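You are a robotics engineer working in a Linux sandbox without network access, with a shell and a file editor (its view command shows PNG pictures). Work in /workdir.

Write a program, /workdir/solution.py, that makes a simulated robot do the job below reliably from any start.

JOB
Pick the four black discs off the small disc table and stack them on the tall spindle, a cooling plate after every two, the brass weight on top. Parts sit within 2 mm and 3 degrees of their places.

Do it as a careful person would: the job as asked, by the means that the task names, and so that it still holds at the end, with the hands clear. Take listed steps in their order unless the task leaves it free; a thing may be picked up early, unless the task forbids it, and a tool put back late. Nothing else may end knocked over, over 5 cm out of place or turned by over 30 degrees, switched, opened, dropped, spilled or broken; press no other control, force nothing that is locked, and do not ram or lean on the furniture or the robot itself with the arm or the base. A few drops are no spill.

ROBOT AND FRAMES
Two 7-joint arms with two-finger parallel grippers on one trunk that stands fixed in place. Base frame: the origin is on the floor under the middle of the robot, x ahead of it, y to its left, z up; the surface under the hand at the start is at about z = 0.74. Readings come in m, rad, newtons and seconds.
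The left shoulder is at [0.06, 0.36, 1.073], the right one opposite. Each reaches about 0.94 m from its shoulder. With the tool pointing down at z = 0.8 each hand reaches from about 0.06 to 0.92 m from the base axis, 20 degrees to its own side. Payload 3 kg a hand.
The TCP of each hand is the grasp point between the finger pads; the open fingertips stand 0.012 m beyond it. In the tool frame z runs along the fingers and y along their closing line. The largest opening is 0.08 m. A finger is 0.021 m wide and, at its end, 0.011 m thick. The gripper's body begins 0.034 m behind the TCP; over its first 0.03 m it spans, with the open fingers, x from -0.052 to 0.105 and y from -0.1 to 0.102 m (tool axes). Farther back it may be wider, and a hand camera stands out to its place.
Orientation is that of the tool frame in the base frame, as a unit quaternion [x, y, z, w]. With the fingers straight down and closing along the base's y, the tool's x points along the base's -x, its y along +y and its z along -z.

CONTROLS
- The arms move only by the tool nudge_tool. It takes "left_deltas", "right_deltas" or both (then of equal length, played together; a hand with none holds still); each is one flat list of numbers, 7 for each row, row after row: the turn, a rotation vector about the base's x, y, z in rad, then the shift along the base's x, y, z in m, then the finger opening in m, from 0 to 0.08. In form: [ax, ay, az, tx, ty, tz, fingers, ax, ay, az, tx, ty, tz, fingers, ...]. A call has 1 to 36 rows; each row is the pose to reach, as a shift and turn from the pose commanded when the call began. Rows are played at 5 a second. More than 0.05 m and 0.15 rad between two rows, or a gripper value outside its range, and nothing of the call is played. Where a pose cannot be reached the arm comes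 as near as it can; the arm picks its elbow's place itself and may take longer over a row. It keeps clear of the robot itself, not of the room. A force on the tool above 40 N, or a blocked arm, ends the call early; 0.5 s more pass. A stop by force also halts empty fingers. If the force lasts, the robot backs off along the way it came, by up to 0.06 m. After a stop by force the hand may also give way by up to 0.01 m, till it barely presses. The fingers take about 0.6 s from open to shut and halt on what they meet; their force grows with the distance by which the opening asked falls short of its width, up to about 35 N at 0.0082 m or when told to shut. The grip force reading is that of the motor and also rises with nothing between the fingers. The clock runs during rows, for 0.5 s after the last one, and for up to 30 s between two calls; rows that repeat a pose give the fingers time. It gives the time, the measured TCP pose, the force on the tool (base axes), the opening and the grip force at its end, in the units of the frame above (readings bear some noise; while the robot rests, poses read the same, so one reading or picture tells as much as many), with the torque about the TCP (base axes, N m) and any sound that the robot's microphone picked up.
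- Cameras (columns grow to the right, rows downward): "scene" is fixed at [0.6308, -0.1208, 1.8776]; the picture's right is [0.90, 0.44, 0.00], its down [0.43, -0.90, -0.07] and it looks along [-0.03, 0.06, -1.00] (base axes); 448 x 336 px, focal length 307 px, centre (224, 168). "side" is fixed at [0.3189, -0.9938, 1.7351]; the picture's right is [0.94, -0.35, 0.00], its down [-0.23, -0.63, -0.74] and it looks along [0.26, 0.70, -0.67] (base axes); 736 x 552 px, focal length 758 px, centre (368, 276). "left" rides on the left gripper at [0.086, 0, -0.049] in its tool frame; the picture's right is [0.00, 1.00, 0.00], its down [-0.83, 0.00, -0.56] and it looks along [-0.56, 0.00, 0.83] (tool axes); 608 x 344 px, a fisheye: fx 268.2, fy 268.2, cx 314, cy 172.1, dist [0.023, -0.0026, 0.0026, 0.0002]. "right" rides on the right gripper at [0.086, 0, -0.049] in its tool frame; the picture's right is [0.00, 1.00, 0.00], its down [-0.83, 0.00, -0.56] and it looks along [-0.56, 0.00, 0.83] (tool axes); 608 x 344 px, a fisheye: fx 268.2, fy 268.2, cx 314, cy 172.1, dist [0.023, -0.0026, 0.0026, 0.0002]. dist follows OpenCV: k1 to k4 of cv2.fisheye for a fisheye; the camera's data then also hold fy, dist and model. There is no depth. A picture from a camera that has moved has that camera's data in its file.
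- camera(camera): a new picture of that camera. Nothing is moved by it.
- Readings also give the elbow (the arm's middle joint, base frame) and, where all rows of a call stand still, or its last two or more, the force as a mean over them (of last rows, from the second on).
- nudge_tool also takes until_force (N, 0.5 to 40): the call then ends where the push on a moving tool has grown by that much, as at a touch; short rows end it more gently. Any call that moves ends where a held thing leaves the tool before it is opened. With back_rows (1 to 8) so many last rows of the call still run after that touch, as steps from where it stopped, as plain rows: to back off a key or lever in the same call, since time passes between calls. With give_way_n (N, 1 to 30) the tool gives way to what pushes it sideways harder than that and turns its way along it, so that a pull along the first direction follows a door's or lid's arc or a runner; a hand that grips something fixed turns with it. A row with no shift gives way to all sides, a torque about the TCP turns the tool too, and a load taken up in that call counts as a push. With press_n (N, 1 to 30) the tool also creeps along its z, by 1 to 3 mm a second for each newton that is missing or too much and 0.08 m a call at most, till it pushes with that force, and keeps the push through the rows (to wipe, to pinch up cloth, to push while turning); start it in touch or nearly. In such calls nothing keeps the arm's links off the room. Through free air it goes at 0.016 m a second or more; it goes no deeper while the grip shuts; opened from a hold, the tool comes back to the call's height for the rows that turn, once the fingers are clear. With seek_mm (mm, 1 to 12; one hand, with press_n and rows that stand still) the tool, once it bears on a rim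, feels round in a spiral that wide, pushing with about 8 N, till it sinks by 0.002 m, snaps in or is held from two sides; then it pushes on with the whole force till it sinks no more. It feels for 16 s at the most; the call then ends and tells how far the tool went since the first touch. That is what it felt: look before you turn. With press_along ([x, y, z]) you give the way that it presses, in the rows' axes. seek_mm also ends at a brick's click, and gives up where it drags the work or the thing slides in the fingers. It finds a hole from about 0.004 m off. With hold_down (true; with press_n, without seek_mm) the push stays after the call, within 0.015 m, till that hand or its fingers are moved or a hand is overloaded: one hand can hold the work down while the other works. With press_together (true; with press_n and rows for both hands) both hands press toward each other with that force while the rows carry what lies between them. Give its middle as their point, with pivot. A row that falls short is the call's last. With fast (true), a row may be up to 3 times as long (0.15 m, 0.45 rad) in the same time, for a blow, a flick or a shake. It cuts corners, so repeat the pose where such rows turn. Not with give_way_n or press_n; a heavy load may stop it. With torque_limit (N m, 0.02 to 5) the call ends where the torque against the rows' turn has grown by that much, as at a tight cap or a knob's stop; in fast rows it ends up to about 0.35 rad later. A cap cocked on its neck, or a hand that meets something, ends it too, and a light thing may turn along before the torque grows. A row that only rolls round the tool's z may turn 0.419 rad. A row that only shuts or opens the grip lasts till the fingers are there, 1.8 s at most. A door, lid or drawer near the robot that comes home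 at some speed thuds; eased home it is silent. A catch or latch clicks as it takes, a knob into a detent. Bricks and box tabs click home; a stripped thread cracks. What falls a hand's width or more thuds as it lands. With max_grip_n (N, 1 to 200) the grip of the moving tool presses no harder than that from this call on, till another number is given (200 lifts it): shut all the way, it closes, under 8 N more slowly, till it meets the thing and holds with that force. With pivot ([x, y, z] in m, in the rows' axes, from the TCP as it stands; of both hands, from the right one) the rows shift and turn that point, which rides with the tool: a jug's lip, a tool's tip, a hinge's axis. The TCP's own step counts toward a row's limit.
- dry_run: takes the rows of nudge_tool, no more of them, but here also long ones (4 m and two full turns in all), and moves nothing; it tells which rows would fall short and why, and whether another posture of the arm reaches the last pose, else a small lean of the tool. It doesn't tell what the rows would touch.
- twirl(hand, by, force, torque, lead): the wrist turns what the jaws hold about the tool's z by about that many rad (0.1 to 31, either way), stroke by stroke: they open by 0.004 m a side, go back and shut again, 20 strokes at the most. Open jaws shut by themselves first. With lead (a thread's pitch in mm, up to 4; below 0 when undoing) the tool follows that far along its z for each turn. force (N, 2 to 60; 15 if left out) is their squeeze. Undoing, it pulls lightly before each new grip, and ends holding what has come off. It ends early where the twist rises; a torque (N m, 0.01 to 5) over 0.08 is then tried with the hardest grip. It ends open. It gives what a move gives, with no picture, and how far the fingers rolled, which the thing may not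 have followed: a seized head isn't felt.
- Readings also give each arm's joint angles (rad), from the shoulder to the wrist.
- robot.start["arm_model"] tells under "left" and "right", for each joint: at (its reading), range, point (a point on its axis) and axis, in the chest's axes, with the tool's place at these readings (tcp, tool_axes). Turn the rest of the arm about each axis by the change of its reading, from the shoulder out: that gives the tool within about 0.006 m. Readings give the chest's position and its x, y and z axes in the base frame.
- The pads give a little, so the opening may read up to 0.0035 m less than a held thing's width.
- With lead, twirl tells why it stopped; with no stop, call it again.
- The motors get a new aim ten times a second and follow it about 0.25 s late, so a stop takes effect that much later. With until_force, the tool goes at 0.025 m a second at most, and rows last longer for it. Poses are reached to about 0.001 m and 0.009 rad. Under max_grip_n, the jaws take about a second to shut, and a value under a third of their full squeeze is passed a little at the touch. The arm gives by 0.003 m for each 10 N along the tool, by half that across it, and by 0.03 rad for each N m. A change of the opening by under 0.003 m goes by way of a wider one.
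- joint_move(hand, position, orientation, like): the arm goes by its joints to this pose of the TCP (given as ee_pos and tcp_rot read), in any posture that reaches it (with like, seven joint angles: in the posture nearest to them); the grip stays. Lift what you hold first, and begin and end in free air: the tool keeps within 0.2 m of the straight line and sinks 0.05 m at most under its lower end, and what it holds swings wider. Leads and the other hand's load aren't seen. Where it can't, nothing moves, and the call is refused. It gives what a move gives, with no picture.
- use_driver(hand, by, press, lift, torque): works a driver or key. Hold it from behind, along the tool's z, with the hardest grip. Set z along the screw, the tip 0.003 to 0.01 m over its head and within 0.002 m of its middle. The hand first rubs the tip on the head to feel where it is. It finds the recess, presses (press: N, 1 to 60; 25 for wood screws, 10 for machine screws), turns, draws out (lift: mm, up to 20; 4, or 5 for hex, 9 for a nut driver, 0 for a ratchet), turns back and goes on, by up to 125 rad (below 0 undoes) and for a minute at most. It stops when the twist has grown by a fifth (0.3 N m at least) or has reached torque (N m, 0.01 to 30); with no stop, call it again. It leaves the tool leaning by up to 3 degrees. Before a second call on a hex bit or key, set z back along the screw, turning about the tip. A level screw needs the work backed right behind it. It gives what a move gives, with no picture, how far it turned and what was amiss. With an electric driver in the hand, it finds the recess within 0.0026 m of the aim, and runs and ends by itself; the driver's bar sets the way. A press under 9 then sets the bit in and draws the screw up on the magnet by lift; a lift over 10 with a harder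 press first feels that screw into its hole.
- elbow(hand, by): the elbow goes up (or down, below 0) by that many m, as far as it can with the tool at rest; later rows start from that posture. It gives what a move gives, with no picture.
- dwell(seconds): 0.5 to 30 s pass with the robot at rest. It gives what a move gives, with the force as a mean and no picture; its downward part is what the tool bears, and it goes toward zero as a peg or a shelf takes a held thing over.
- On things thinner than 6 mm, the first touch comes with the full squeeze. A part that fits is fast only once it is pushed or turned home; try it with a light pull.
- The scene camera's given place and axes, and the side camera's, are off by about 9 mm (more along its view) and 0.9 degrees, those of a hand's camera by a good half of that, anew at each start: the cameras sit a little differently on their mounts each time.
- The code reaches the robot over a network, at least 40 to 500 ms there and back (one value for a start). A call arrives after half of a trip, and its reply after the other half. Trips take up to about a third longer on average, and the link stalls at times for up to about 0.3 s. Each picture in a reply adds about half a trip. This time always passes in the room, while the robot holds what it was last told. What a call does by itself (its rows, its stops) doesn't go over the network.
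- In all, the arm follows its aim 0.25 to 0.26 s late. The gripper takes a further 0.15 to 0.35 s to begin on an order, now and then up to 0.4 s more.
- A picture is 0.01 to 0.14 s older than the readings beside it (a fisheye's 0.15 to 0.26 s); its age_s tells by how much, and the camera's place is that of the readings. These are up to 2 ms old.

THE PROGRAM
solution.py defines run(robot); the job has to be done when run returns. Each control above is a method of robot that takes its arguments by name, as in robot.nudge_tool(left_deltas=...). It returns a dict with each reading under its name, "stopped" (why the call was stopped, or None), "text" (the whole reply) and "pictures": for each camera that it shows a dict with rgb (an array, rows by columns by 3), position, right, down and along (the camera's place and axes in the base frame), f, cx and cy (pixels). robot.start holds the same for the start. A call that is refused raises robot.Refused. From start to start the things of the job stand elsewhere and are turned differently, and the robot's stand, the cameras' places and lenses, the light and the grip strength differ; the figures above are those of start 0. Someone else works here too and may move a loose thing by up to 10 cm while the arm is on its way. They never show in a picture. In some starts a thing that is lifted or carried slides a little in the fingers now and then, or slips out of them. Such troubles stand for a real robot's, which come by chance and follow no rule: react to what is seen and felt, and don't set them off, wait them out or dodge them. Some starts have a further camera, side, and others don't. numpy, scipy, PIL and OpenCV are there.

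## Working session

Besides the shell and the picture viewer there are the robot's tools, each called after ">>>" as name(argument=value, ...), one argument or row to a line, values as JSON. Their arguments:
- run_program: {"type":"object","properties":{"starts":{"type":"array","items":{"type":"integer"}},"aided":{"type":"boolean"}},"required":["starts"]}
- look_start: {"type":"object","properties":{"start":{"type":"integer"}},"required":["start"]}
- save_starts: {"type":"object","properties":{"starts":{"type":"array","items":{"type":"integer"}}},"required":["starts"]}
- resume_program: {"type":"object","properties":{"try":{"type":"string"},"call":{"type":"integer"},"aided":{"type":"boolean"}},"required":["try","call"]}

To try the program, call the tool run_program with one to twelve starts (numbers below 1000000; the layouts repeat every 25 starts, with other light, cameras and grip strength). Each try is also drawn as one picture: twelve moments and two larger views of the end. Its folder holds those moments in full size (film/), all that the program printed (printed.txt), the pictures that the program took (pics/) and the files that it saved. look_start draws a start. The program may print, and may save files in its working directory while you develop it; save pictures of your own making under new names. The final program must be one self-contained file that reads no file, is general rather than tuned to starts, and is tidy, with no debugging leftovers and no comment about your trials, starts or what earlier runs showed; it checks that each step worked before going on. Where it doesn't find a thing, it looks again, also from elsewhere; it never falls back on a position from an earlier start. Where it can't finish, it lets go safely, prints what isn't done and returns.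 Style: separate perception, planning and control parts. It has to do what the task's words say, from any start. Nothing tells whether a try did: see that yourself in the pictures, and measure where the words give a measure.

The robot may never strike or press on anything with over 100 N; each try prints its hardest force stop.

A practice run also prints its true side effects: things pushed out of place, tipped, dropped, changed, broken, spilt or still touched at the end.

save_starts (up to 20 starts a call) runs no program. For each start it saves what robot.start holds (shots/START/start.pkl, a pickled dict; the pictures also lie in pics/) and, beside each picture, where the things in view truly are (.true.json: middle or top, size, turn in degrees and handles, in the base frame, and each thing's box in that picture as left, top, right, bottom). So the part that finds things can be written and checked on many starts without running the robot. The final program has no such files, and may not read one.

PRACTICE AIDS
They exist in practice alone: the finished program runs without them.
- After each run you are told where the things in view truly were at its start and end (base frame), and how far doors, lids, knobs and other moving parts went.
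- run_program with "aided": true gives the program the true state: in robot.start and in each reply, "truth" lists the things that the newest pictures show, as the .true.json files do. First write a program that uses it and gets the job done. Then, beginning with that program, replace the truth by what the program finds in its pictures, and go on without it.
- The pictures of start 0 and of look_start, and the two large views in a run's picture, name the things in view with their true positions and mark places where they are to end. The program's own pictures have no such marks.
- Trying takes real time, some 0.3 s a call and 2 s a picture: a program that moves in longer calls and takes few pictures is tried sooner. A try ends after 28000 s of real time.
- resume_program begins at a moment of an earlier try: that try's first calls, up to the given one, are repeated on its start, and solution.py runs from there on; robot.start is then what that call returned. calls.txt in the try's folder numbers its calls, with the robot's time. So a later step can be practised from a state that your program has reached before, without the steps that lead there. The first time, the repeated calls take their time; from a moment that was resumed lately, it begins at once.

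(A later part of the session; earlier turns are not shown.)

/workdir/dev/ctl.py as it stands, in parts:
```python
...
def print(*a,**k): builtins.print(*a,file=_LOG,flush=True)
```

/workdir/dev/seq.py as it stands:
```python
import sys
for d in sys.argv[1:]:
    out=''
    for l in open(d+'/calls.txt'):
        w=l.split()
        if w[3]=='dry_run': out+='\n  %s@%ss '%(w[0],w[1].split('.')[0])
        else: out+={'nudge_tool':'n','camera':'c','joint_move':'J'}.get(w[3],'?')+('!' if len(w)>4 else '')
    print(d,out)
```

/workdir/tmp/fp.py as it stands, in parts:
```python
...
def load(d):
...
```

>>> run_program(
  starts=[136,137,138,139,140,141,142,143,144,145,146,147],
  aided=false,
)

```text
start 136: the program ran to its end; ended at 271 s after 138 calls; force stops 0; side effects: none; picture: runs/058_start136/film.png
truly, at the start (base frame, m): black disc middle [0.579, 0.284, 0.813], turned -90.0 degrees; black disc middle [0.579, 0.077, 0.813], turned -90.0 degrees; small cooling plate middle [0.786, -0.13, 0.813], turned -90.0 degrees; black disc middle [0.786, 0.284, 0.813], turned -90.0 degrees; black disc middle [0.786, 0.077, 0.813], turned -90.0 degrees; small cooling plate middle [0.786, -0.34, 0.813], turned -90.0 degrees; brass ring weight middle [0.687, -0.349, 0.757], turned 51.0 degrees
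truly, at the end (base frame, m): black disc middle [0.578, -0.145, 0.776], turned -111.0 degrees; black disc middle [0.578, -0.145, 0.775], turned -108.0 degrees; small cooling plate middle [0.578, -0.145, 0.784], turned -61.0 degrees; black disc middle [0.579, -0.145, 0.781], turned -90.0 degrees; black disc middle [0.578, -0.145, 0.782], turned -115.0 degrees; small cooling plate middle [0.578, -0.145, 0.778], turned -64.0 degrees; brass ring weight middle [0.578, -0.144, 0.803], turned 51.0 degrees
Done: four discs, two cooling plates and the brass weight are on the spindle.

start 137: the program ran to its end; ended at 354 s after 155 calls; force stops 0; side effects: none; picture: runs/058_start137/film.png
truly, at the start (base frame, m): black disc middle [0.629, 0.384, 0.813], turned -90.0 degrees; black disc middle [0.629, 0.177, 0.813], turned -90.0 degrees; small cooling plate middle [0.836, -0.03, 0.813], turned -90.0 degrees; black disc middle [0.836, 0.384, 0.813], turned -90.0 degrees; black disc middle [0.836, 0.177, 0.813], turned -90.0 degrees; small cooling plate middle [0.836, -0.24, 0.813], turned -90.0 degrees; brass ring weight middle [0.646, -0.328, 0.757], turned 86.0 degrees
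truly, at the end (base frame, m): black disc middle [0.628, -0.045, 0.776], turned -98.0 degrees; black disc middle [0.628, -0.045, 0.775], turned -107.0 degrees; small cooling plate middle [0.628, -0.045, 0.784], turned -68.0 degrees; black disc middle [0.628, -0.045, 0.781], turned -90.0 degrees; black disc middle [0.628, -0.045, 0.782], turned -112.0 degrees; small cooling plate middle [0.628, -0.045, 0.778], turned -76.0 degrees; brass ring weight middle [0.628, -0.045, 0.803], turned 85.0 degrees
Done: four discs, two cooling plates and the brass weight are on the spindle.

start 138: the program ran to its end; ended at 285 s after 139 calls; force stops 0; side effects: none; picture: runs/058_start138/film.png
truly, at the start (base frame, m): black disc middle [0.529, 0.334, 0.813], turned -90.0 degrees; black disc middle [0.529, 0.127, 0.813], turned -90.0 degrees; small cooling plate middle [0.736, -0.08, 0.813], turned -90.0 degrees; black disc middle [0.736, 0.334, 0.813], turned -90.0 degrees; black disc middle [0.736, 0.127, 0.813], turned -90.0 degrees; small cooling plate middle [0.736, -0.29, 0.813], turned -90.0 degrees; brass ring weight middle [0.663, -0.186, 0.757], turned 155.0 degrees
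truly, at the end (base frame, m): black disc middle [0.528, -0.095, 0.776], turned -88.0 degrees; black disc middle [0.528, -0.095, 0.775], turned -109.0 degrees; small cooling plate middle [0.528, -0.095, 0.784], turned -76.0 degrees; black disc middle [0.528, -0.095, 0.781], turned -98.0 degrees; black disc middle [0.528, -0.095, 0.782], turned -113.0 degrees; small cooling plate middle [0.528, -0.095, 0.778], turned -64.0 degrees; brass ring weight middle [0.528, -0.095, 0.803], turned 157.0 degrees
Done: four discs, two cooling plates and the brass weight are on the spindle.

start 139: the program ran to its end; ended at 291 s after 139 calls; force stops 0; side effects: none; picture: runs/058_start139/film.png
truly, at the start (base frame, m): black disc middle [0.629, 0.384, 0.813], turned -90.0 degrees; black disc middle [0.629, 0.177, 0.813], turned -90.0 degrees; small cooling plate middle [0.836, -0.03, 0.813], turned -90.0 degrees; black disc middle [0.836, 0.384, 0.813], turned -90.0 degrees; black disc middle [0.836, 0.177, 0.813], turned -90.0 degrees; small cooling plate middle [0.836, -0.24, 0.813], turned -90.0 degrees; brass ring weight middle [0.673, -0.327, 0.757], turned -24.0 degrees
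truly, at the end (base frame, m): black disc middle [0.628, -0.045, 0.776], turned -98.0 degrees; black disc middle [0.628, -0.045, 0.775], turned -106.0 degrees; small cooling plate middle [0.628, -0.045, 0.784], turned -64.0 degrees; black disc middle [0.628, -0.045, 0.781], turned -89.0 degrees; black disc middle [0.628, -0.045, 0.782], turned -112.0 degrees; small cooling plate middle [0.628, -0.045, 0.778], turned -68.0 degrees; brass ring weight middle [0.628, -0.045, 0.803], turned -24.0 degrees
Done: four discs, two cooling plates and the brass weight are on the spindle.

start 140: the program ran to its end; ended at 259 s after 140 calls; force stops 0; side effects: none; picture: runs/058_start140/film.png
truly, at the start (base frame, m): black disc middle [0.529, 0.234, 0.813], turned -90.0 degrees; black disc middle [0.529, 0.027, 0.813], turned -90.0 degrees; small cooling plate middle [0.736, -0.18, 0.813], turned -90.0 degrees; black disc middle [0.736, 0.234, 0.813], turned -90.0 degrees; black disc middle [0.736, 0.027, 0.813], turned -90.0 degrees; small cooling plate middle [0.736, -0.39, 0.813], turned -90.0 degrees; brass ring weight middle [0.597, -0.482, 0.757], turned 48.0 degrees
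truly, at the end (base frame, m): black disc middle [0.528, -0.195, 0.776], turned -112.0 degrees; black disc middle [0.528, -0.195, 0.775], turned -107.0 degrees; small cooling plate middle [0.528, -0.195, 0.784], turned -76.0 degrees; black disc middle [0.528, -0.195, 0.781], turned -85.0 degrees; black disc middle [0.529, -0.195, 0.782], turned -114.0 degrees; small cooling plate middle [0.528, -0.195, 0.778], turned -65.0 degrees; brass ring weight middle [0.529, -0.195, 0.803], turned 50.0 degrees
Done: four discs, two cooling plates and the brass weight are on the spindle.

start 141: the program ran to its end; ended at 295 s after 139 calls; force stops 0; side effects: none; picture: runs/058_start141/film.png
truly, at the start (base frame, m): black disc middle [0.579, 0.284, 0.813], turned -90.0 degrees; black disc middle [0.579, 0.077, 0.813], turned -90.0 degrees; small cooling plate middle [0.786, -0.13, 0.813], turned -90.0 degrees; black disc middle [0.786, 0.284, 0.813], turned -90.0 degrees; black disc middle [0.786, 0.077, 0.813], turned -90.0 degrees; small cooling plate middle [0.786, -0.34, 0.813], turned -90.0 degrees; brass ring weight middle [0.534, -0.292, 0.757], turned -176.0 degrees
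truly, at the end (base frame, m): black disc middle [0.578, -0.145, 0.776], turned -110.0 degrees; black disc middle [0.578, -0.144, 0.775], turned -109.0 degrees; small cooling plate middle [0.578, -0.145, 0.784], turned -115.0 degrees; black disc middle [0.578, -0.145, 0.781], turned -90.0 degrees; black disc middle [0.578, -0.145, 0.782], turned -113.0 degrees; small cooling plate middle [0.578, -0.145, 0.778], turned -106.0 degrees; brass ring weight middle [0.578, -0.145, 0.803], turned -175.0 degrees
Done: four discs, two cooling plates and the brass weight are on the spindle.

start 142: the program ran to its end; ended at 295 s after 139 calls; force stops 0; side effects: none; picture: runs/058_start142/film.png
truly, at the start (base frame, m): black disc middle [0.529, 0.384, 0.813], turned -90.0 degrees; black disc middle [0.529, 0.177, 0.813], turned -90.0 degrees; small cooling plate middle [0.736, -0.03, 0.813], turned -90.0 degrees; black disc middle [0.736, 0.384, 0.813], turned -90.0 degrees; black disc middle [0.736, 0.177, 0.813], turned -90.0 degrees; small cooling plate middle [0.736, -0.24, 0.813], turned -90.0 degrees; brass ring weight middle [0.616, -0.198, 0.757], turned 168.0 degrees; leaflet middle [0.983, -0.026, 0.873], turned -91.0 degrees
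truly, at the end (base frame, m): black disc middle [0.528, -0.045, 0.776], turned -88.0 degrees; black disc middle [0.528, -0.045, 0.775], turned -116.0 degrees; small cooling plate middle [0.528, -0.045, 0.784], turned -76.0 degrees; black disc middle [0.528, -0.045, 0.781], turned -97.0 degrees; black disc middle [0.528, -0.045, 0.782], turned -117.0 degrees; small cooling plate middle [0.528, -0.045, 0.778], turned -64.0 degrees; brass ring weight middle [0.528, -0.045, 0.803], turned 169.0 degrees
Done: four discs, two cooling plates and the brass weight are on the spindle.

start 143: the program ran to its end; ended at 264 s after 139 calls; force stops 0; side effects: none; picture: runs/058_start143/film.png
truly, at the start (base frame, m): black disc middle [0.529, 0.334, 0.813], turned -90.0 degrees; black disc middle [0.529, 0.127, 0.813], turned -90.0 degrees; small cooling plate middle [0.736, -0.08, 0.813], turned -90.0 degrees; black disc middle [0.736, 0.334, 0.813], turned -90.0 degrees; black disc middle [0.736, 0.127, 0.813], turned -90.0 degrees; small cooling plate middle [0.736, -0.29, 0.813], turned -90.0 degrees; brass ring weight middle [0.507, -0.325, 0.757], turned -30.0 degrees
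truly, at the end (base frame, m): black disc middle [0.528, -0.095, 0.776], turned -88.0 degrees; black disc middle [0.528, -0.095, 0.775], turned -108.0 degrees; small cooling plate middle [0.528, -0.095, 0.784], turned -86.0 degrees; black disc middle [0.528, -0.095, 0.781], turned -98.0 degrees; black disc middle [0.528, -0.095, 0.782], turned -113.0 degrees; small cooling plate middle [0.528, -0.094, 0.778], turned -86.0 degrees; brass ring weight middle [0.528, -0.094, 0.803], turned -30.0 degrees
Done: four discs, two cooling plates and the brass weight are on the spindle.

start 144: the program ran to its end; ended at 260 s after 142 calls; force stops 0; side effects: none; picture: runs/058_start144/film.png
truly, at the start (base frame, m): black disc middle [0.529, 0.284, 0.813], turned -90.0 degrees; black disc middle [0.529, 0.077, 0.813], turned -90.0 degrees; small cooling plate middle [0.736, -0.13, 0.813], turned -90.0 degrees; black disc middle [0.736, 0.284, 0.813], turned -90.0 degrees; black disc middle [0.736, 0.077, 0.813], turned -90.0 degrees; small cooling plate middle [0.736, -0.34, 0.813], turned -90.0 degrees; brass ring weight middle [0.551, -0.337, 0.757], turned -35.0 degrees
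truly, at the end (base frame, m): black disc middle [0.528, -0.145, 0.776], turned -109.0 degrees; black disc middle [0.528, -0.145, 0.775], turned -107.0 degrees; small cooling plate middle [0.528, -0.145, 0.784], turned -77.0 degrees; black disc middle [0.528, -0.145, 0.781], turned -86.0 degrees; black disc middle [0.528, -0.145, 0.782], turned -114.0 degrees; small cooling plate middle [0.528, -0.144, 0.778], turned -80.0 degrees; brass ring weight middle [0.528, -0.145, 0.803], turned -34.0 degrees
Done: four discs, two cooling plates and the brass weight are on the spindle.

start 145: the program ran to its end; ended at 349 s after 149 calls; force stops 0; side effects: none; picture: runs/058_start145/film.png
truly, at the start (base frame, m): black disc middle [0.529, 0.383, 0.813], turned -90.0 degrees; black disc middle [0.529, 0.176, 0.813], turned -90.0 degrees; small cooling plate middle [0.736, -0.03, 0.813], turned -90.0 degrees; black disc middle [0.736, 0.383, 0.813], turned -90.0 degrees; black disc middle [0.736, 0.176, 0.813], turned -90.0 degrees; small cooling plate middle [0.736, -0.24, 0.813], turned -90.0 degrees; brass ring weight middle [0.503, -0.235, 0.757], turned 106.0 degrees
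truly, at the end (base frame, m): black disc middle [0.528, -0.045, 0.776], turned -87.0 degrees; black disc middle [0.528, -0.045, 0.775], turned -109.0 degrees; small cooling plate middle [0.528, -0.045, 0.784], turned -96.0 degrees; black disc middle [0.528, -0.045, 0.781], turned -90.0 degrees; black disc middle [0.528, -0.045, 0.782], turned -116.0 degrees; small cooling plate middle [0.528, -0.045, 0.778], turned -99.0 degrees; brass ring weight middle [0.528, -0.045, 0.803], turned 105.0 degrees
Done: four discs, two cooling plates and the brass weight are on the spindle.

start 146: the program ran to its end; ended at 282 s after 137 calls; force stops 0; side effects: none; picture: runs/058_start146/film.png
truly, at the start (base frame, m): black disc middle [0.529, 0.333, 0.813], turned -90.0 degrees; black disc middle [0.529, 0.126, 0.813], turned -90.0 degrees; small cooling plate middle [0.736, -0.08, 0.813], turned -90.0 degrees; black disc middle [0.736, 0.333, 0.813], turned -90.0 degrees; black disc middle [0.736, 0.126, 0.813], turned -90.0 degrees; small cooling plate middle [0.736, -0.29, 0.813], turned -90.0 degrees; brass ring weight middle [0.551, -0.261, 0.757], turned 121.0 degrees
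truly, at the end (base frame, m): black disc middle [0.528, -0.095, 0.776], turned -88.0 degrees; black disc middle [0.528, -0.095, 0.775], turned -108.0 degrees; small cooling plate middle [0.528, -0.095, 0.784], turned -82.0 degrees; black disc middle [0.528, -0.095, 0.781], turned -96.0 degrees; black disc middle [0.528, -0.095, 0.782], turned -113.0 degrees; small cooling plate middle [0.528, -0.095, 0.778], turned -85.0 degrees; brass ring weight middle [0.528, -0.094, 0.803], turned 124.0 degrees
Done: four discs, two cooling plates and the brass weight are on the spindle.

start 147: the program ran to its end; ended at 280 s after 141 calls; force stops 0; side effects: none; picture: runs/058_start147/film.png
truly, at the start (base frame, m): black disc middle [0.579, 0.384, 0.813], turned -90.0 degrees; black disc middle [0.579, 0.177, 0.813], turned -90.0 degrees; small cooling plate middle [0.786, -0.03, 0.813], turned -90.0 degrees; black disc middle [0.786, 0.384, 0.813], turned -90.0 degrees; black disc middle [0.786, 0.177, 0.813], turned -90.0 degrees; small cooling plate middle [0.786, -0.24, 0.813], turned -90.0 degrees; brass ring weight middle [0.657, -0.233, 0.757], turned -160.0 degrees
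truly, at the end (base frame, m): black disc middle [0.578, -0.045, 0.776], turned -100.0 degrees; black disc middle [0.578, -0.045, 0.775], turned -108.0 degrees; small cooling plate middle [0.578, -0.045, 0.784], turned -63.0 degrees; black disc middle [0.578, -0.045, 0.781], turned -99.0 degrees; black disc middle [0.578, -0.045, 0.782], turned -113.0 degrees; small cooling plate middle [0.578, -0.045, 0.778], turned -66.0 degrees; brass ring weight middle [0.578, -0.045, 0.803], turned -160.0 degrees
Done: four discs, two cooling plates and the brass weight are on the spindle.
```

```bash
cd /workdir && python3 dev/seq.py runs/058_start137 runs/058_start145; sed -n 120,156p runs/058_start137/calls.txt | tr '\n' ';'; echo; sed -n 118,150p runs/058_start145/calls.txt | tr '\n' ';'; ls runs/058_start137/pics/*.png | tail -12;  ls runs/058_start145/pics/*.png | tail -12
```

```text
runs/058_start137 JcJcJcJcJcJcJcJcJJJ
  20@36s nnnnncnncnnnnJccJ
  38@78s nnnnncnncnnnJccJ
  55@118s nnnnncnncnnnJccJ
  72@157s nnnnncnncnnnJccJ
  89@199s nnnnnncnncnnnJccJ
  107@238s nnnnncnncnnnnJccJ
  125@277s ncnnnncnnnJccJ
  140@313s ncnnnncnnnnnJcc
runs/058_start145 JcJcJcJcJcJcJcJcJJJ
  20@38s nnnnncnncnnnJccJ
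  37@77s nnnnncnncnnnJccJ
  54@116s nnnnncnncnnnnJccJ
  72@156s nnnnncnncnnnJccJ
  89@198s nnnnncnncnnnJccJ
  106@236s nnnnncnncnnnJccJ
  123@275s ncnnnnJccJ
  134@308s ncnnnncnnnnnJcc
120 267.8 s nudge_tool;121 270.6 s joint_move;122 271.0 s camera;123 271.6 s camera;124 276.7 s joint_move;125 277.1 s dry_run;126 279.0 s nudge_tool;127 279.4 s camera;128 285.3 s nudge_tool;129 287.5 s nudge_tool;130 288.8 s nudge_tool;131 291.1 s nudge_tool;132 291.5 s camera;133 295.0 s nudge_tool;134 296.8 s nudge_tool;135 302.9 s nudge_tool;136 306.7 s joint_move;137 307.2 s camera;138 307.8 s camera;139 313.2 s joint_move;140 313.6 s dry_run;141 315.3 s nudge_tool;142 315.8 s camera;143 321.6 s nudge_tool;144 323.7 s nudge_tool;145 325.1 s nudge_tool;146 327.4 s nudge_tool;147 327.9 s camera;148 330.5 s nudge_tool;149 335.0 s nudge_tool;150 336.4 s nudge_tool;151 337.9 s nudge_tool;152 347.4 s nudge_tool;153 352.0 s joint_move;154 352.5 s camera;155 353.1 s camera;
118 264.8 s nudge_tool;119 267.8 s joint_move;120 268.4 s camera;121 269.0 s camera;122 274.6 s joint_move;123 275.1 s dry_run;124 276.8 s nudge_tool;125 277.2 s camera;126 283.1 s nudge_tool;127 285.2 s nudge_tool;128 287.1 s nudge_tool;129 298.6 s nudge_tool;130 302.1 s joint_move;131 302.6 s camera;132 303.2 s camera;133 307.7 s joint_move;134 308.1 s dry_run;135 310.0 s nudge_tool;136 310.4 s camera;137 316.3 s nudge_tool;138 318.4 s nudge_tool;139 319.8 s nudge_tool;140 322.2 s nudge_tool;141 322.7 s camera;142 326.1 s nudge_tool;143 330.6 s nudge_tool;144 332.0 s nudge_tool;145 333.6 s nudge_tool;146 343.0 s nudge_tool;147 346.9 s joint_move;148 347.5 s camera;149 348.1 s camera;runs/058_start137/pics/142_left.png
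runs/058_start137/pics/145_left.png
runs/058_start137/pics/152_left.png
runs/058_start137/pics/153_right.png
runs/058_start137/pics/158_right.png
runs/058_start137/pics/163_right.png
runs/058_start137/pics/169_left.png
runs/058_start137/pics/170_right.png
runs/058_start137/pics/175_right.png
runs/058_start137/pics/181_right.png
runs/058_start137/pics/189_left.png
runs/058_start137/pics/190_right.png
runs/058_start145/pics/131_right.png
runs/058_start145/pics/141_left.png
runs/058_start145/pics/144_left.png
runs/058_start145/pics/150_left.png
runs/058_start145/pics/151_right.png
runs/058_start145/pics/155_right.png
runs/058_start145/pics/163_left.png
runs/058_start145/pics/164_right.png
runs/058_start145/pics/168_right.png
runs/058_start145/pics/174_right.png
runs/058_start145/pics/182_left.png
runs/058_start145/pics/183_right.png
```

```bash
cd /workdir && python3 - <<'E'
from PIL import Image
names=['058_start145/pics/155_right','058_start145/pics/168_right','058_start137/pics/158_right','058_start137/pics/163_right','058_start137/pics/170_right','058_start137/pics/175_right']
ims=[Image.open(f'runs/{n}.png').convert('RGB') for n in names]
w,h=ims[0].size
o=Image.new('RGB',(2*w,3*h))
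for i,im in enumerate(ims): o.paste(im,((i%2)*w,(i//2)*h))
o.save('tmp/w145.png')
E
python3 -c "
import json
for n in ['155_right','168_right']:
    d=json.load(open('/workdir/runs/058_start145/pics/'+n+'.json')); print({k:d[k] for k in d if k in ('position','along','right')})
"
```

```text
{'position': [0.4199, -0.2353, 0.9277], 'right': [-0.0007, 1.0, -0.0006], 'along': [0.5642, -0.0, -0.8256]}
{'position': [0.4668, -0.2774, 0.9281], 'right': [-0.0021, 1.0, 0.0003], 'along': [0.5634, 0.0014, -0.8261]}
```

View /workdir/tmp/w145.png

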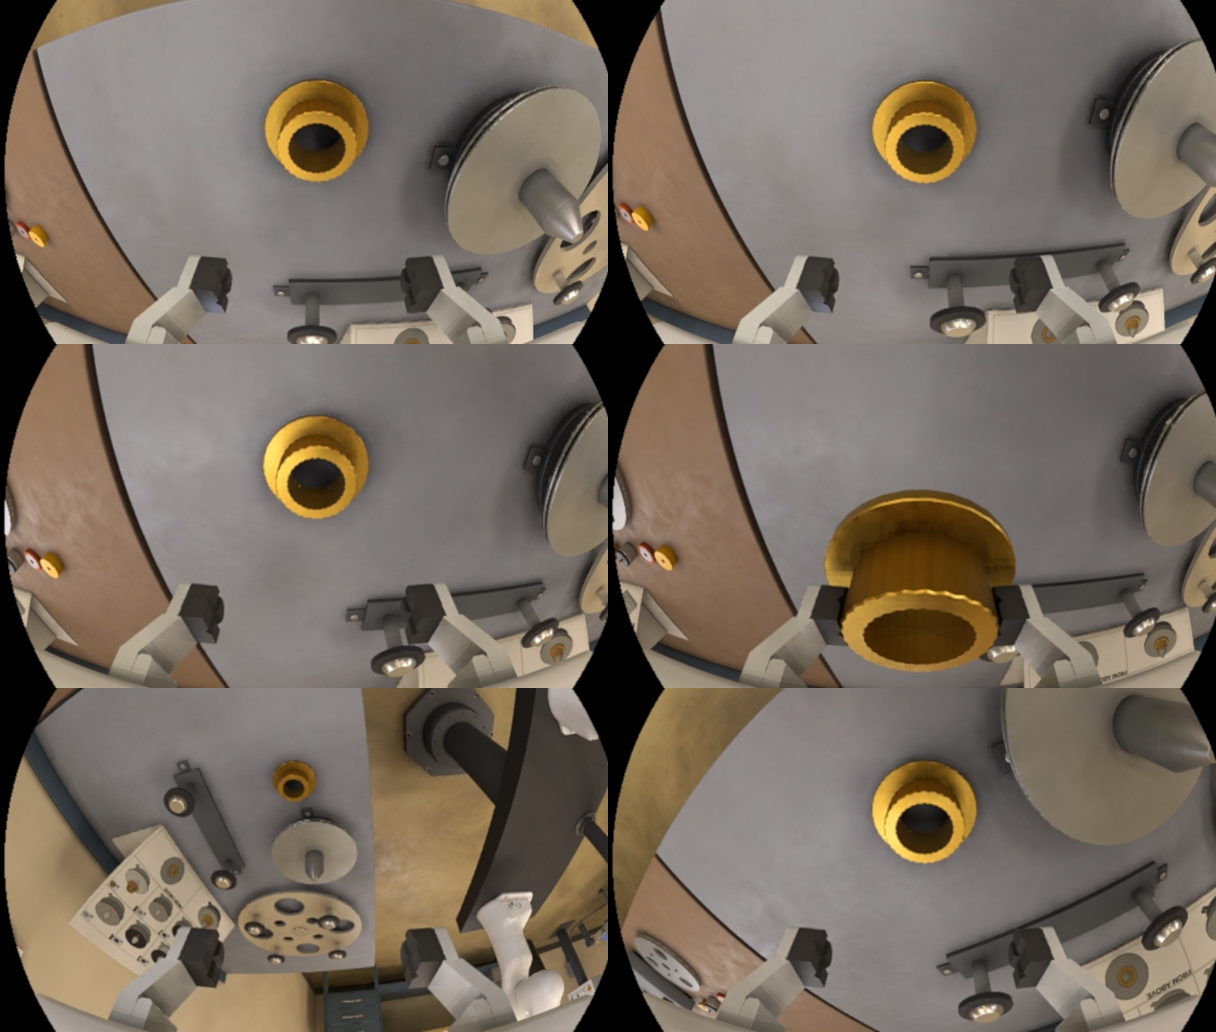

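```bash
cd /workdir && ls runs | sed 's/_start.*//' | sort | uniq -c | tr '\n' ' '; echo; grep -h "STOP" runs/*/log.txt | sed 's/.*STOP //' | sed 's/row [0-9]*/row N/; s/left hand/H/; s/right hand/H/' | cut -c1-100 | sort | uniq -c | sort -rn | head; cat dev/drop.py; cat tmp/cfg.py; sed -n 395,412p solution.py
```

```text
      1 002       1 004       1 005       1 006       1 007       1 008       1 009       1 010       1 011       1 012       1 013       1 014       1 015       1 016       1 017       1 018       6 019       4 020       3 021       2 022      12 023       6 024       1 025       4 026      12 027       4 028       1 029       4 030       1 031       1 032       1 033      12 034       8 035       6 036       2 037       4 038      12 039       1 040       1 041       1 042       1 043       1 044       1 045       1 046       1 047       1 048       2 049       4 050       4 051       6 052      12 053       1 054       2 055      12 056       2 057      12 058 
    340 stopped in row N (H): the force on the tool changed by as much as was asked; the commanded pose now 
     88 stopped in row N (H): the held thing left the tool; the commanded pose is now the measured one
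     10 stopped in row N (H): the force on the tool passed its limit at 40 N (the readings are from after th
      3 STOPPED stopped in row N (H): the force on the tool passed its limit at 40 N (the readings are from 
      2 stopped in row N (H): the force on the tool passed its limit at 58 N (the readings are from after th
      2 stopped in row N (H): the force on the tool passed its limit at 49 N (the readings are from after th
      2 stopped in row N (H): the force on the tool passed its limit at 48 N (the readings are from after th
      1 stopped in row N (H): the force on the tool passed its limit at 56 N (the readings are from after th
      1 stopped in row N (H): the force on the tool passed its limit at 41 N (the readings are from after th
      1 STOPPED stopped in row N (H): the force on the tool passed its limit at 43 N (the readings are from 

# ---- forced drops, for practising the recovery ----
_rng = np.random.default_rng()
_pick = Job.pick
def _dropping_pick(self, transfer):
    part = transfer.part
    if getattr(part, 'dropped', False) or len(self.world.stacked) not in DROP_AT: return _pick(self, transfer)
    part.dropped = True
    rig, hand = self.rig, transfer.hand
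    above, beside, around = transfer.source.reaching(); free, raised = transfer.source.lifting()
    rig.move(hand, [at_height(above, BENCH + 0.13)]); rig.move(hand, [beside, around], until_force=8); rig.set_fingers(hand, 0)
    path = subdivide([rig.aim[hand], free, raised], 0.01, 0.1)
    mode = DROP_MODE if isinstance(DROP_MODE, str) else _rng.choice(DROP_MODE)
    if mode == 'lift': path = path[:_rng.integers(5, len(path))]
    elif mode == 'carry':
        a = transfer.target.threading()[0]; path = [free, raised, interpolate(raised, a, 10)[_rng.integers(1, 8)]]
    elif mode == 'beyond':
        f = direction(transfer.source.heading) * _rng.uniform(0.05, 0.09); path = [free, raised, shifted(raised, f), shifted(free, f)]
    log('DROP', mode, path[-1].position)
    rig.move(hand, path, step=0.02, turn=0.11); rig.set_fingers(hand, 0.03); rig.robot.dwell(seconds=1); p = rig.aim[hand]; rig.move(hand, [shifted(p, -0.04 * p.axes[:, 2])]); rig.robot.dwell(seconds=1)
    return False
Job.pick = _dropping_pick
DROP_AT, DROP_MODE = (1, 5), ('lift', 'lift', 'carry')
    parts = [Part(kind, body.foot, peg=body.foot[:2]) for kind, body in zip(kinds, flats)]
    table = np.mean([part.foot[:2] for part in parts if part.kind is DISC], axis=0)
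    return World(spindle.foot[:2], table, [part.foot[:2] for part in parts], parts), mounts


def find_weight(views, world):
    """The middle of the weight's foot, on the bench or on top of something; None if it is not seen."""
    bench = Map(views, *SEARCH_AREA)
    for height in (0, world.stack_top - BENCH, TABLE_HEIGHT):
        score = bench.brass(height) + bench.rings(COLLAR_RADIUS, height + COLLAR_HEIGHT) / 2
        guesses = [guess for xy, _ in bench.peaks(score, 2, FLANGE_RADIUS)
                   for guess in spread(Body(WEIGHT_RIMS, point(xy, BENCH + height), RESTING), 0.004,
                                       (-0.012, 0.012), (-0.012, 0.012), (0, 0))]
        weight = best_fit(views, guesses, 0.7)
        if weight:
            return point(weight.foot, BENCH + height)
    return None
```

```bash
cd /workdir && python3 - <<'E'
import glob,re
n=0
for f in sorted(glob.glob('runs/*/log.txt')):
    L=open(f).read().split('\n')
    idx=[i for i,l in enumerate(L) if l.startswith('--- brass')]
    if not idx: continue
    n+=1
    S=L[idx[0]:]
    for i,l in enumerate(S):
        if 'held thing left' in l:
            print(f, '\n  ', S[i-1][:130], '\n  ', l[:130])
print(n)
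E
```

```text
runs/027_start49/log.txt 
   127 rn t244 (0.489 -0.153 0.770) p90 F(-0 -0 -5) o53.9 g46 |brass (0.492 -0.152 0.758) t0 in(-2 -2 12) 
   128 rn t246 (0.492 -0.152 0.867) p90 F(-1 0 0) o0.2 g35 |brass (0.493 -0.150 0.757) t0 in(-2 1 110) STOP stopped in row 7 (right h
runs/028_start24/log.txt 
   127 rn t273 (0.491 -0.150 0.768) p90 F(-1 0 -5) o52.9 g26 |brass (0.489 -0.151 0.758) t0 in(2 -1 10) 
   128 rn t275 (0.488 -0.154 0.875) p90 F(-1 -0 1) o0.1 g20 |brass (0.489 -0.158 0.757) t0 in(-0 -4 118) STOP stopped in row 7 (right
runs/038_start19/log.txt 
   127 rn t255 (0.550 -0.339 0.770) p70 F(-0 0 -6) o53.9 g45 |brass (0.551 -0.338 0.757) t0 in(3 0 13) 
   128 rn t257 (0.548 -0.340 0.891) p70 F(-1 1 0) o0.0 g33 |brass (0.555 -0.348 0.757) t0 in(42 -9 128) STOP stopped in row 7 (right 
82
```

>>> run_program(
  starts=[148,149,150,151,152,153,154,155,156,157,158,159],
  aided=false,
)

```text
start 148: the program ran to its end; ended at 294 s after 141 calls; force stops 0; side effects: none; picture: runs/059_start148/film.png
truly, at the start (base frame, m): black disc middle [0.529, 0.234, 0.813], turned -90.0 degrees; black disc middle [0.529, 0.027, 0.813], turned -90.0 degrees; small cooling plate middle [0.736, -0.18, 0.813], turned -90.0 degrees; black disc middle [0.736, 0.234, 0.813], turned -90.0 degrees; black disc middle [0.736, 0.027, 0.813], turned -90.0 degrees; small cooling plate middle [0.736, -0.39, 0.813], turned -90.0 degrees; brass ring weight middle [0.671, -0.106, 0.757], turned -153.0 degrees
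truly, at the end (base frame, m): black disc middle [0.528, -0.195, 0.776], turned -115.0 degrees; black disc middle [0.528, -0.195, 0.775], turned -106.0 degrees; small cooling plate middle [0.528, -0.195, 0.784], turned -75.0 degrees; black disc middle [0.529, -0.195, 0.781], turned -87.0 degrees; black disc middle [0.528, -0.195, 0.782], turned -117.0 degrees; small cooling plate middle [0.529, -0.195, 0.778], turned -64.0 degrees; brass ring weight middle [0.529, -0.194, 0.803], turned -153.0 degrees
Done: four discs, two cooling plates and the brass weight are on the spindle.

start 149: the program ran to its end; ended at 281 s after 141 calls; force stops 0; side effects: none; picture: runs/059_start149/film.png
truly, at the start (base frame, m): black disc middle [0.529, 0.434, 0.813], turned -90.0 degrees; black disc middle [0.529, 0.227, 0.813], turned -90.0 degrees; small cooling plate middle [0.736, 0.02, 0.813], turned -90.0 degrees; black disc middle [0.736, 0.434, 0.813], turned -90.0 degrees; black disc middle [0.736, 0.227, 0.813], turned -90.0 degrees; small cooling plate middle [0.736, -0.19, 0.813], turned -90.0 degrees; brass ring weight middle [0.49, -0.151, 0.757], turned -57.0 degrees
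truly, at the end (base frame, m): black disc middle [0.528, 0.005, 0.776], turned -100.0 degrees; black disc middle [0.528, 0.005, 0.775], turned -117.0 degrees; small cooling plate middle [0.528, 0.005, 0.784], turned -118.0 degrees; black disc middle [0.528, 0.005, 0.781], turned -90.0 degrees; black disc middle [0.528, 0.005, 0.782], turned -116.0 degrees; small cooling plate middle [0.528, 0.005, 0.778], turned -96.0 degrees; brass ring weight middle [0.528, 0.005, 0.803], turned -57.0 degrees
Done: four discs, two cooling plates and the brass weight are on the spindle.

start 150: the program ran to its end; ended at 273 s after 141 calls; force stops 0; side effects: none; picture: runs/059_start150/film.png
truly, at the start (base frame, m): black disc middle [0.579, 0.284, 0.813], turned -90.0 degrees; black disc middle [0.579, 0.077, 0.813], turned -90.0 degrees; small cooling plate middle [0.786, -0.13, 0.813], turned -90.0 degrees; black disc middle [0.786, 0.284, 0.813], turned -90.0 degrees; black disc middle [0.786, 0.077, 0.813], turned -90.0 degrees; small cooling plate middle [0.786, -0.34, 0.813], turned -90.0 degrees; brass ring weight middle [0.66, -0.035, 0.757], turned -172.0 degrees
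truly, at the end (base frame, m): black disc middle [0.578, -0.145, 0.776], turned -108.0 degrees; black disc middle [0.578, -0.145, 0.775], turned -107.0 degrees; small cooling plate middle [0.578, -0.145, 0.784], turned -74.0 degrees; black disc middle [0.578, -0.145, 0.781], turned -91.0 degrees; black disc middle [0.578, -0.145, 0.782], turned -88.0 degrees; small cooling plate middle [0.578, -0.145, 0.778], turned -66.0 degrees; brass ring weight middle [0.578, -0.145, 0.803], turned -169.0 degrees
Done: four discs, two cooling plates and the brass weight are on the spindle.

start 151: the program ran to its end; ended at 270 s after 143 calls; force stops 0; side effects: none; picture: runs/059_start151/film.png
truly, at the start (base frame, m): black disc middle [0.629, 0.383, 0.813], turned -90.0 degrees; black disc middle [0.629, 0.176, 0.813], turned -90.0 degrees; small cooling plate middle [0.836, -0.03, 0.813], turned -90.0 degrees; black disc middle [0.836, 0.383, 0.813], turned -90.0 degrees; black disc middle [0.836, 0.176, 0.813], turned -90.0 degrees; small cooling plate middle [0.836, -0.24, 0.813], turned -90.0 degrees; brass ring weight middle [0.745, -0.178, 0.757], turned 58.0 degrees
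truly, at the end (base frame, m): black disc middle [0.628, -0.045, 0.776], turned -100.0 degrees; black disc middle [0.628, -0.045, 0.775], turned -107.0 degrees; small cooling plate middle [0.628, -0.045, 0.784], turned -77.0 degrees; black disc middle [0.628, -0.045, 0.781], turned -87.0 degrees; black disc middle [0.628, -0.045, 0.782], turned -112.0 degrees; small cooling plate middle [0.628, -0.045, 0.778], turned -67.0 degrees; brass ring weight middle [0.628, -0.045, 0.803], turned 56.0 degrees
Done: four discs, two cooling plates and the brass weight are on the spindle.

start 152: the program ran to its end; ended at 319 s after 141 calls; force stops 0; side effects: none; picture: runs/059_start152/film.png
truly, at the start (base frame, m): black disc middle [0.529, 0.284, 0.813], turned -90.0 degrees; black disc middle [0.529, 0.077, 0.813], turned -90.0 degrees; small cooling plate middle [0.736, -0.13, 0.813], turned -90.0 degrees; black disc middle [0.736, 0.284, 0.813], turned -90.0 degrees; black disc middle [0.736, 0.077, 0.813], turned -90.0 degrees; small cooling plate middle [0.736, -0.34, 0.813], turned -90.0 degrees; brass ring weight middle [0.462, -0.277, 0.757], turned 68.0 degrees
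truly, at the end (base frame, m): black disc middle [0.528, -0.145, 0.776], turned -112.0 degrees; black disc middle [0.528, -0.145, 0.775], turned -112.0 degrees; small cooling plate middle [0.528, -0.145, 0.784], turned -54.0 degrees; black disc middle [0.528, -0.145, 0.781], turned -88.0 degrees; black disc middle [0.528, -0.145, 0.782], turned -116.0 degrees; small cooling plate middle [0.528, -0.145, 0.778], turned -50.0 degrees; brass ring weight middle [0.528, -0.144, 0.803], turned 69.0 degrees
Done: four discs, two cooling plates and the brass weight are on the spindle.

start 153: the program ran to its end; ended at 295 s after 141 calls; force stops 0; side effects: none; picture: runs/059_start153/film.png
truly, at the start (base frame, m): black disc middle [0.629, 0.233, 0.813], turned -90.0 degrees; black disc middle [0.629, 0.026, 0.813], turned -90.0 degrees; small cooling plate middle [0.836, -0.18, 0.813], turned -90.0 degrees; black disc middle [0.836, 0.233, 0.813], turned -90.0 degrees; black disc middle [0.836, 0.026, 0.813], turned -90.0 degrees; small cooling plate middle [0.836, -0.39, 0.813], turned -90.0 degrees; brass ring weight middle [0.628, -0.374, 0.757], turned 96.0 degrees
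truly, at the end (base frame, m): black disc middle [0.628, -0.195, 0.776], turned -111.0 degrees; black disc middle [0.628, -0.195, 0.775], turned -107.0 degrees; small cooling plate middle [0.628, -0.195, 0.784], turned -90.0 degrees; black disc middle [0.628, -0.195, 0.781], turned -87.0 degrees; black disc middle [0.628, -0.195, 0.782], turned -112.0 degrees; small cooling plate middle [0.628, -0.195, 0.778], turned -86.0 degrees; brass ring weight middle [0.628, -0.195, 0.803], turned 96.0 degrees
Done: four discs, two cooling plates and the brass weight are on the spindle.

start 154: the program ran to its end; ended at 279 s after 140 calls; force stops 0; side effects: none; picture: runs/059_start154/film.png
truly, at the start (base frame, m): black disc middle [0.529, 0.383, 0.813], turned -90.0 degrees; black disc middle [0.529, 0.176, 0.813], turned -90.0 degrees; small cooling plate middle [0.736, -0.03, 0.813], turned -90.0 degrees; black disc middle [0.736, 0.383, 0.813], turned -90.0 degrees; black disc middle [0.736, 0.176, 0.813], turned -90.0 degrees; small cooling plate middle [0.736, -0.24, 0.813], turned -90.0 degrees; brass ring weight middle [0.44, -0.196, 0.757], turned 176.0 degrees
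truly, at the end (base frame, m): black disc middle [0.528, -0.045, 0.776], turned -89.0 degrees; black disc middle [0.528, -0.045, 0.775], turned -114.0 degrees; small cooling plate middle [0.528, -0.045, 0.784], turned -64.0 degrees; black disc middle [0.528, -0.045, 0.781], turned -90.0 degrees; black disc middle [0.528, -0.045, 0.782], turned -117.0 degrees; small cooling plate middle [0.528, -0.045, 0.778], turned -65.0 degrees; brass ring weight middle [0.528, -0.045, 0.803], turned 176.0 degrees
Done: four discs, two cooling plates and the brass weight are on the spindle.

start 155: the program ran to its end; ended at 267 s after 141 calls; force stops 0; side effects: none; picture: runs/059_start155/film.png
truly, at the start (base frame, m): black disc middle [0.629, 0.383, 0.813], turned -90.0 degrees; black disc middle [0.629, 0.176, 0.813], turned -90.0 degrees; small cooling plate middle [0.836, -0.03, 0.813], turned -90.0 degrees; black disc middle [0.836, 0.383, 0.813], turned -90.0 degrees; black disc middle [0.836, 0.176, 0.813], turned -90.0 degrees; small cooling plate middle [0.836, -0.24, 0.813], turned -90.0 degrees; brass ring weight middle [0.736, -0.357, 0.757], turned -134.0 degrees
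truly, at the end (base frame, m): black disc middle [0.628, -0.045, 0.776], turned -100.0 degrees; black disc middle [0.628, -0.045, 0.775], turned -108.0 degrees; small cooling plate middle [0.628, -0.045, 0.784], turned -64.0 degrees; black disc middle [0.628, -0.045, 0.781], turned -90.0 degrees; black disc middle [0.628, -0.045, 0.782], turned -111.0 degrees; small cooling plate middle [0.628, -0.045, 0.778], turned -83.0 degrees; brass ring weight middle [0.628, -0.044, 0.803], turned -134.0 degrees
Done: four discs, two cooling plates and the brass weight are on the spindle.

start 156: the program ran to its end; ended at 297 s after 141 calls; force stops 0; side effects: none; picture: runs/059_start156/film.png
truly, at the start (base frame, m): black disc middle [0.629, 0.383, 0.813], turned -90.0 degrees; black disc middle [0.629, 0.176, 0.813], turned -90.0 degrees; small cooling plate middle [0.836, -0.03, 0.813], turned -90.0 degrees; black disc middle [0.836, 0.383, 0.813], turned -90.0 degrees; black disc middle [0.836, 0.176, 0.813], turned -90.0 degrees; small cooling plate middle [0.836, -0.24, 0.813], turned -90.0 degrees; brass ring weight middle [0.616, -0.219, 0.757], turned -127.0 degrees
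truly, at the end (base frame, m): black disc middle [0.628, -0.045, 0.776], turned -98.0 degrees; black disc middle [0.628, -0.045, 0.775], turned -106.0 degrees; small cooling plate middle [0.628, -0.045, 0.784], turned -94.0 degrees; black disc middle [0.628, -0.045, 0.781], turned -90.0 degrees; black disc middle [0.628, -0.045, 0.782], turned -111.0 degrees; small cooling plate middle [0.628, -0.045, 0.778], turned -99.0 degrees; brass ring weight middle [0.628, -0.046, 0.803], turned -126.0 degrees
Done: four discs, two cooling plates and the brass weight are on the spindle.

start 157: the program ran to its end; ended at 310 s after 139 calls; force stops 0; side effects: none; picture: runs/059_start157/film.png
truly, at the start (base frame, m): black disc middle [0.529, 0.383, 0.813], turned -90.0 degrees; black disc middle [0.529, 0.176, 0.813], turned -90.0 degrees; small cooling plate middle [0.736, -0.03, 0.813], turned -90.0 degrees; black disc middle [0.736, 0.383, 0.813], turned -90.0 degrees; black disc middle [0.736, 0.176, 0.813], turned -90.0 degrees; small cooling plate middle [0.736, -0.24, 0.813], turned -90.0 degrees; brass ring weight middle [0.603, 0.046, 0.757], turned 31.0 degrees
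truly, at the end (base frame, m): black disc middle [0.528, -0.045, 0.776], turned -90.0 degrees; black disc middle [0.528, -0.045, 0.775], turned -115.0 degrees; small cooling plate middle [0.528, -0.045, 0.784], turned -64.0 degrees; black disc middle [0.528, -0.045, 0.781], turned -88.0 degrees; black disc middle [0.528, -0.045, 0.782], turned -98.0 degrees; small cooling plate middle [0.528, -0.045, 0.778], turned -65.0 degrees; brass ring weight middle [0.528, -0.045, 0.803], turned 31.0 degrees
Done: four discs, two cooling plates and the brass weight are on the spindle.

start 158: the program ran to its end; ended at 298 s after 140 calls; force stops 0; side effects: none; picture: runs/059_start158/film.png
truly, at the start (base frame, m): black disc middle [0.529, 0.283, 0.813], turned -90.0 degrees; black disc middle [0.529, 0.076, 0.813], turned -90.0 degrees; small cooling plate middle [0.736, -0.13, 0.813], turned -90.0 degrees; black disc middle [0.736, 0.283, 0.813], turned -90.0 degrees; black disc middle [0.736, 0.076, 0.813], turned -90.0 degrees; small cooling plate middle [0.736, -0.34, 0.813], turned -90.0 degrees; brass ring weight middle [0.609, -0.05, 0.757], turned 150.0 degrees; leaflet middle [0.967, 0.016, 0.873], turned -87.0 degrees
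truly, at the end (base frame, m): black disc middle [0.528, -0.145, 0.776], turned -111.0 degrees; black disc middle [0.528, -0.145, 0.775], turned -108.0 degrees; small cooling plate middle [0.528, -0.145, 0.784], turned -67.0 degrees; black disc middle [0.528, -0.145, 0.781], turned -87.0 degrees; black disc middle [0.528, -0.145, 0.782], turned -83.0 degrees; small cooling plate middle [0.528, -0.145, 0.778], turned -64.0 degrees; brass ring weight middle [0.528, -0.145, 0.803], turned 157.0 degrees
Done: four discs, two cooling plates and the brass weight are on the spindle.

start 159: the program ran to its end; ended at 269 s after 141 calls; force stops 0; side effects: none; picture: runs/059_start159/film.png
truly, at the start (base frame, m): black disc middle [0.529, 0.334, 0.813], turned -90.0 degrees; black disc middle [0.529, 0.127, 0.813], turned -90.0 degrees; small cooling plate middle [0.736, -0.08, 0.813], turned -90.0 degrees; black disc middle [0.736, 0.334, 0.813], turned -90.0 degrees; black disc middle [0.736, 0.127, 0.813], turned -90.0 degrees; small cooling plate middle [0.736, -0.29, 0.813], turned -90.0 degrees; brass ring weight middle [0.599, -0.335, 0.757], turned 172.0 degrees
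truly, at the end (base frame, m): black disc middle [0.528, -0.095, 0.776], turned -87.0 degrees; black disc middle [0.528, -0.095, 0.775], turned -111.0 degrees; small cooling plate middle [0.528, -0.095, 0.784], turned -63.0 degrees; black disc middle [0.528, -0.095, 0.781], turned -99.0 degrees; black disc middle [0.528, -0.095, 0.782], turned -114.0 degrees; small cooling plate middle [0.528, -0.095, 0.778], turned -63.0 degrees; brass ring weight middle [0.528, -0.094, 0.803], turned 172.0 degrees
Done: four discs, two cooling plates and the brass weight are on the spindle.
```

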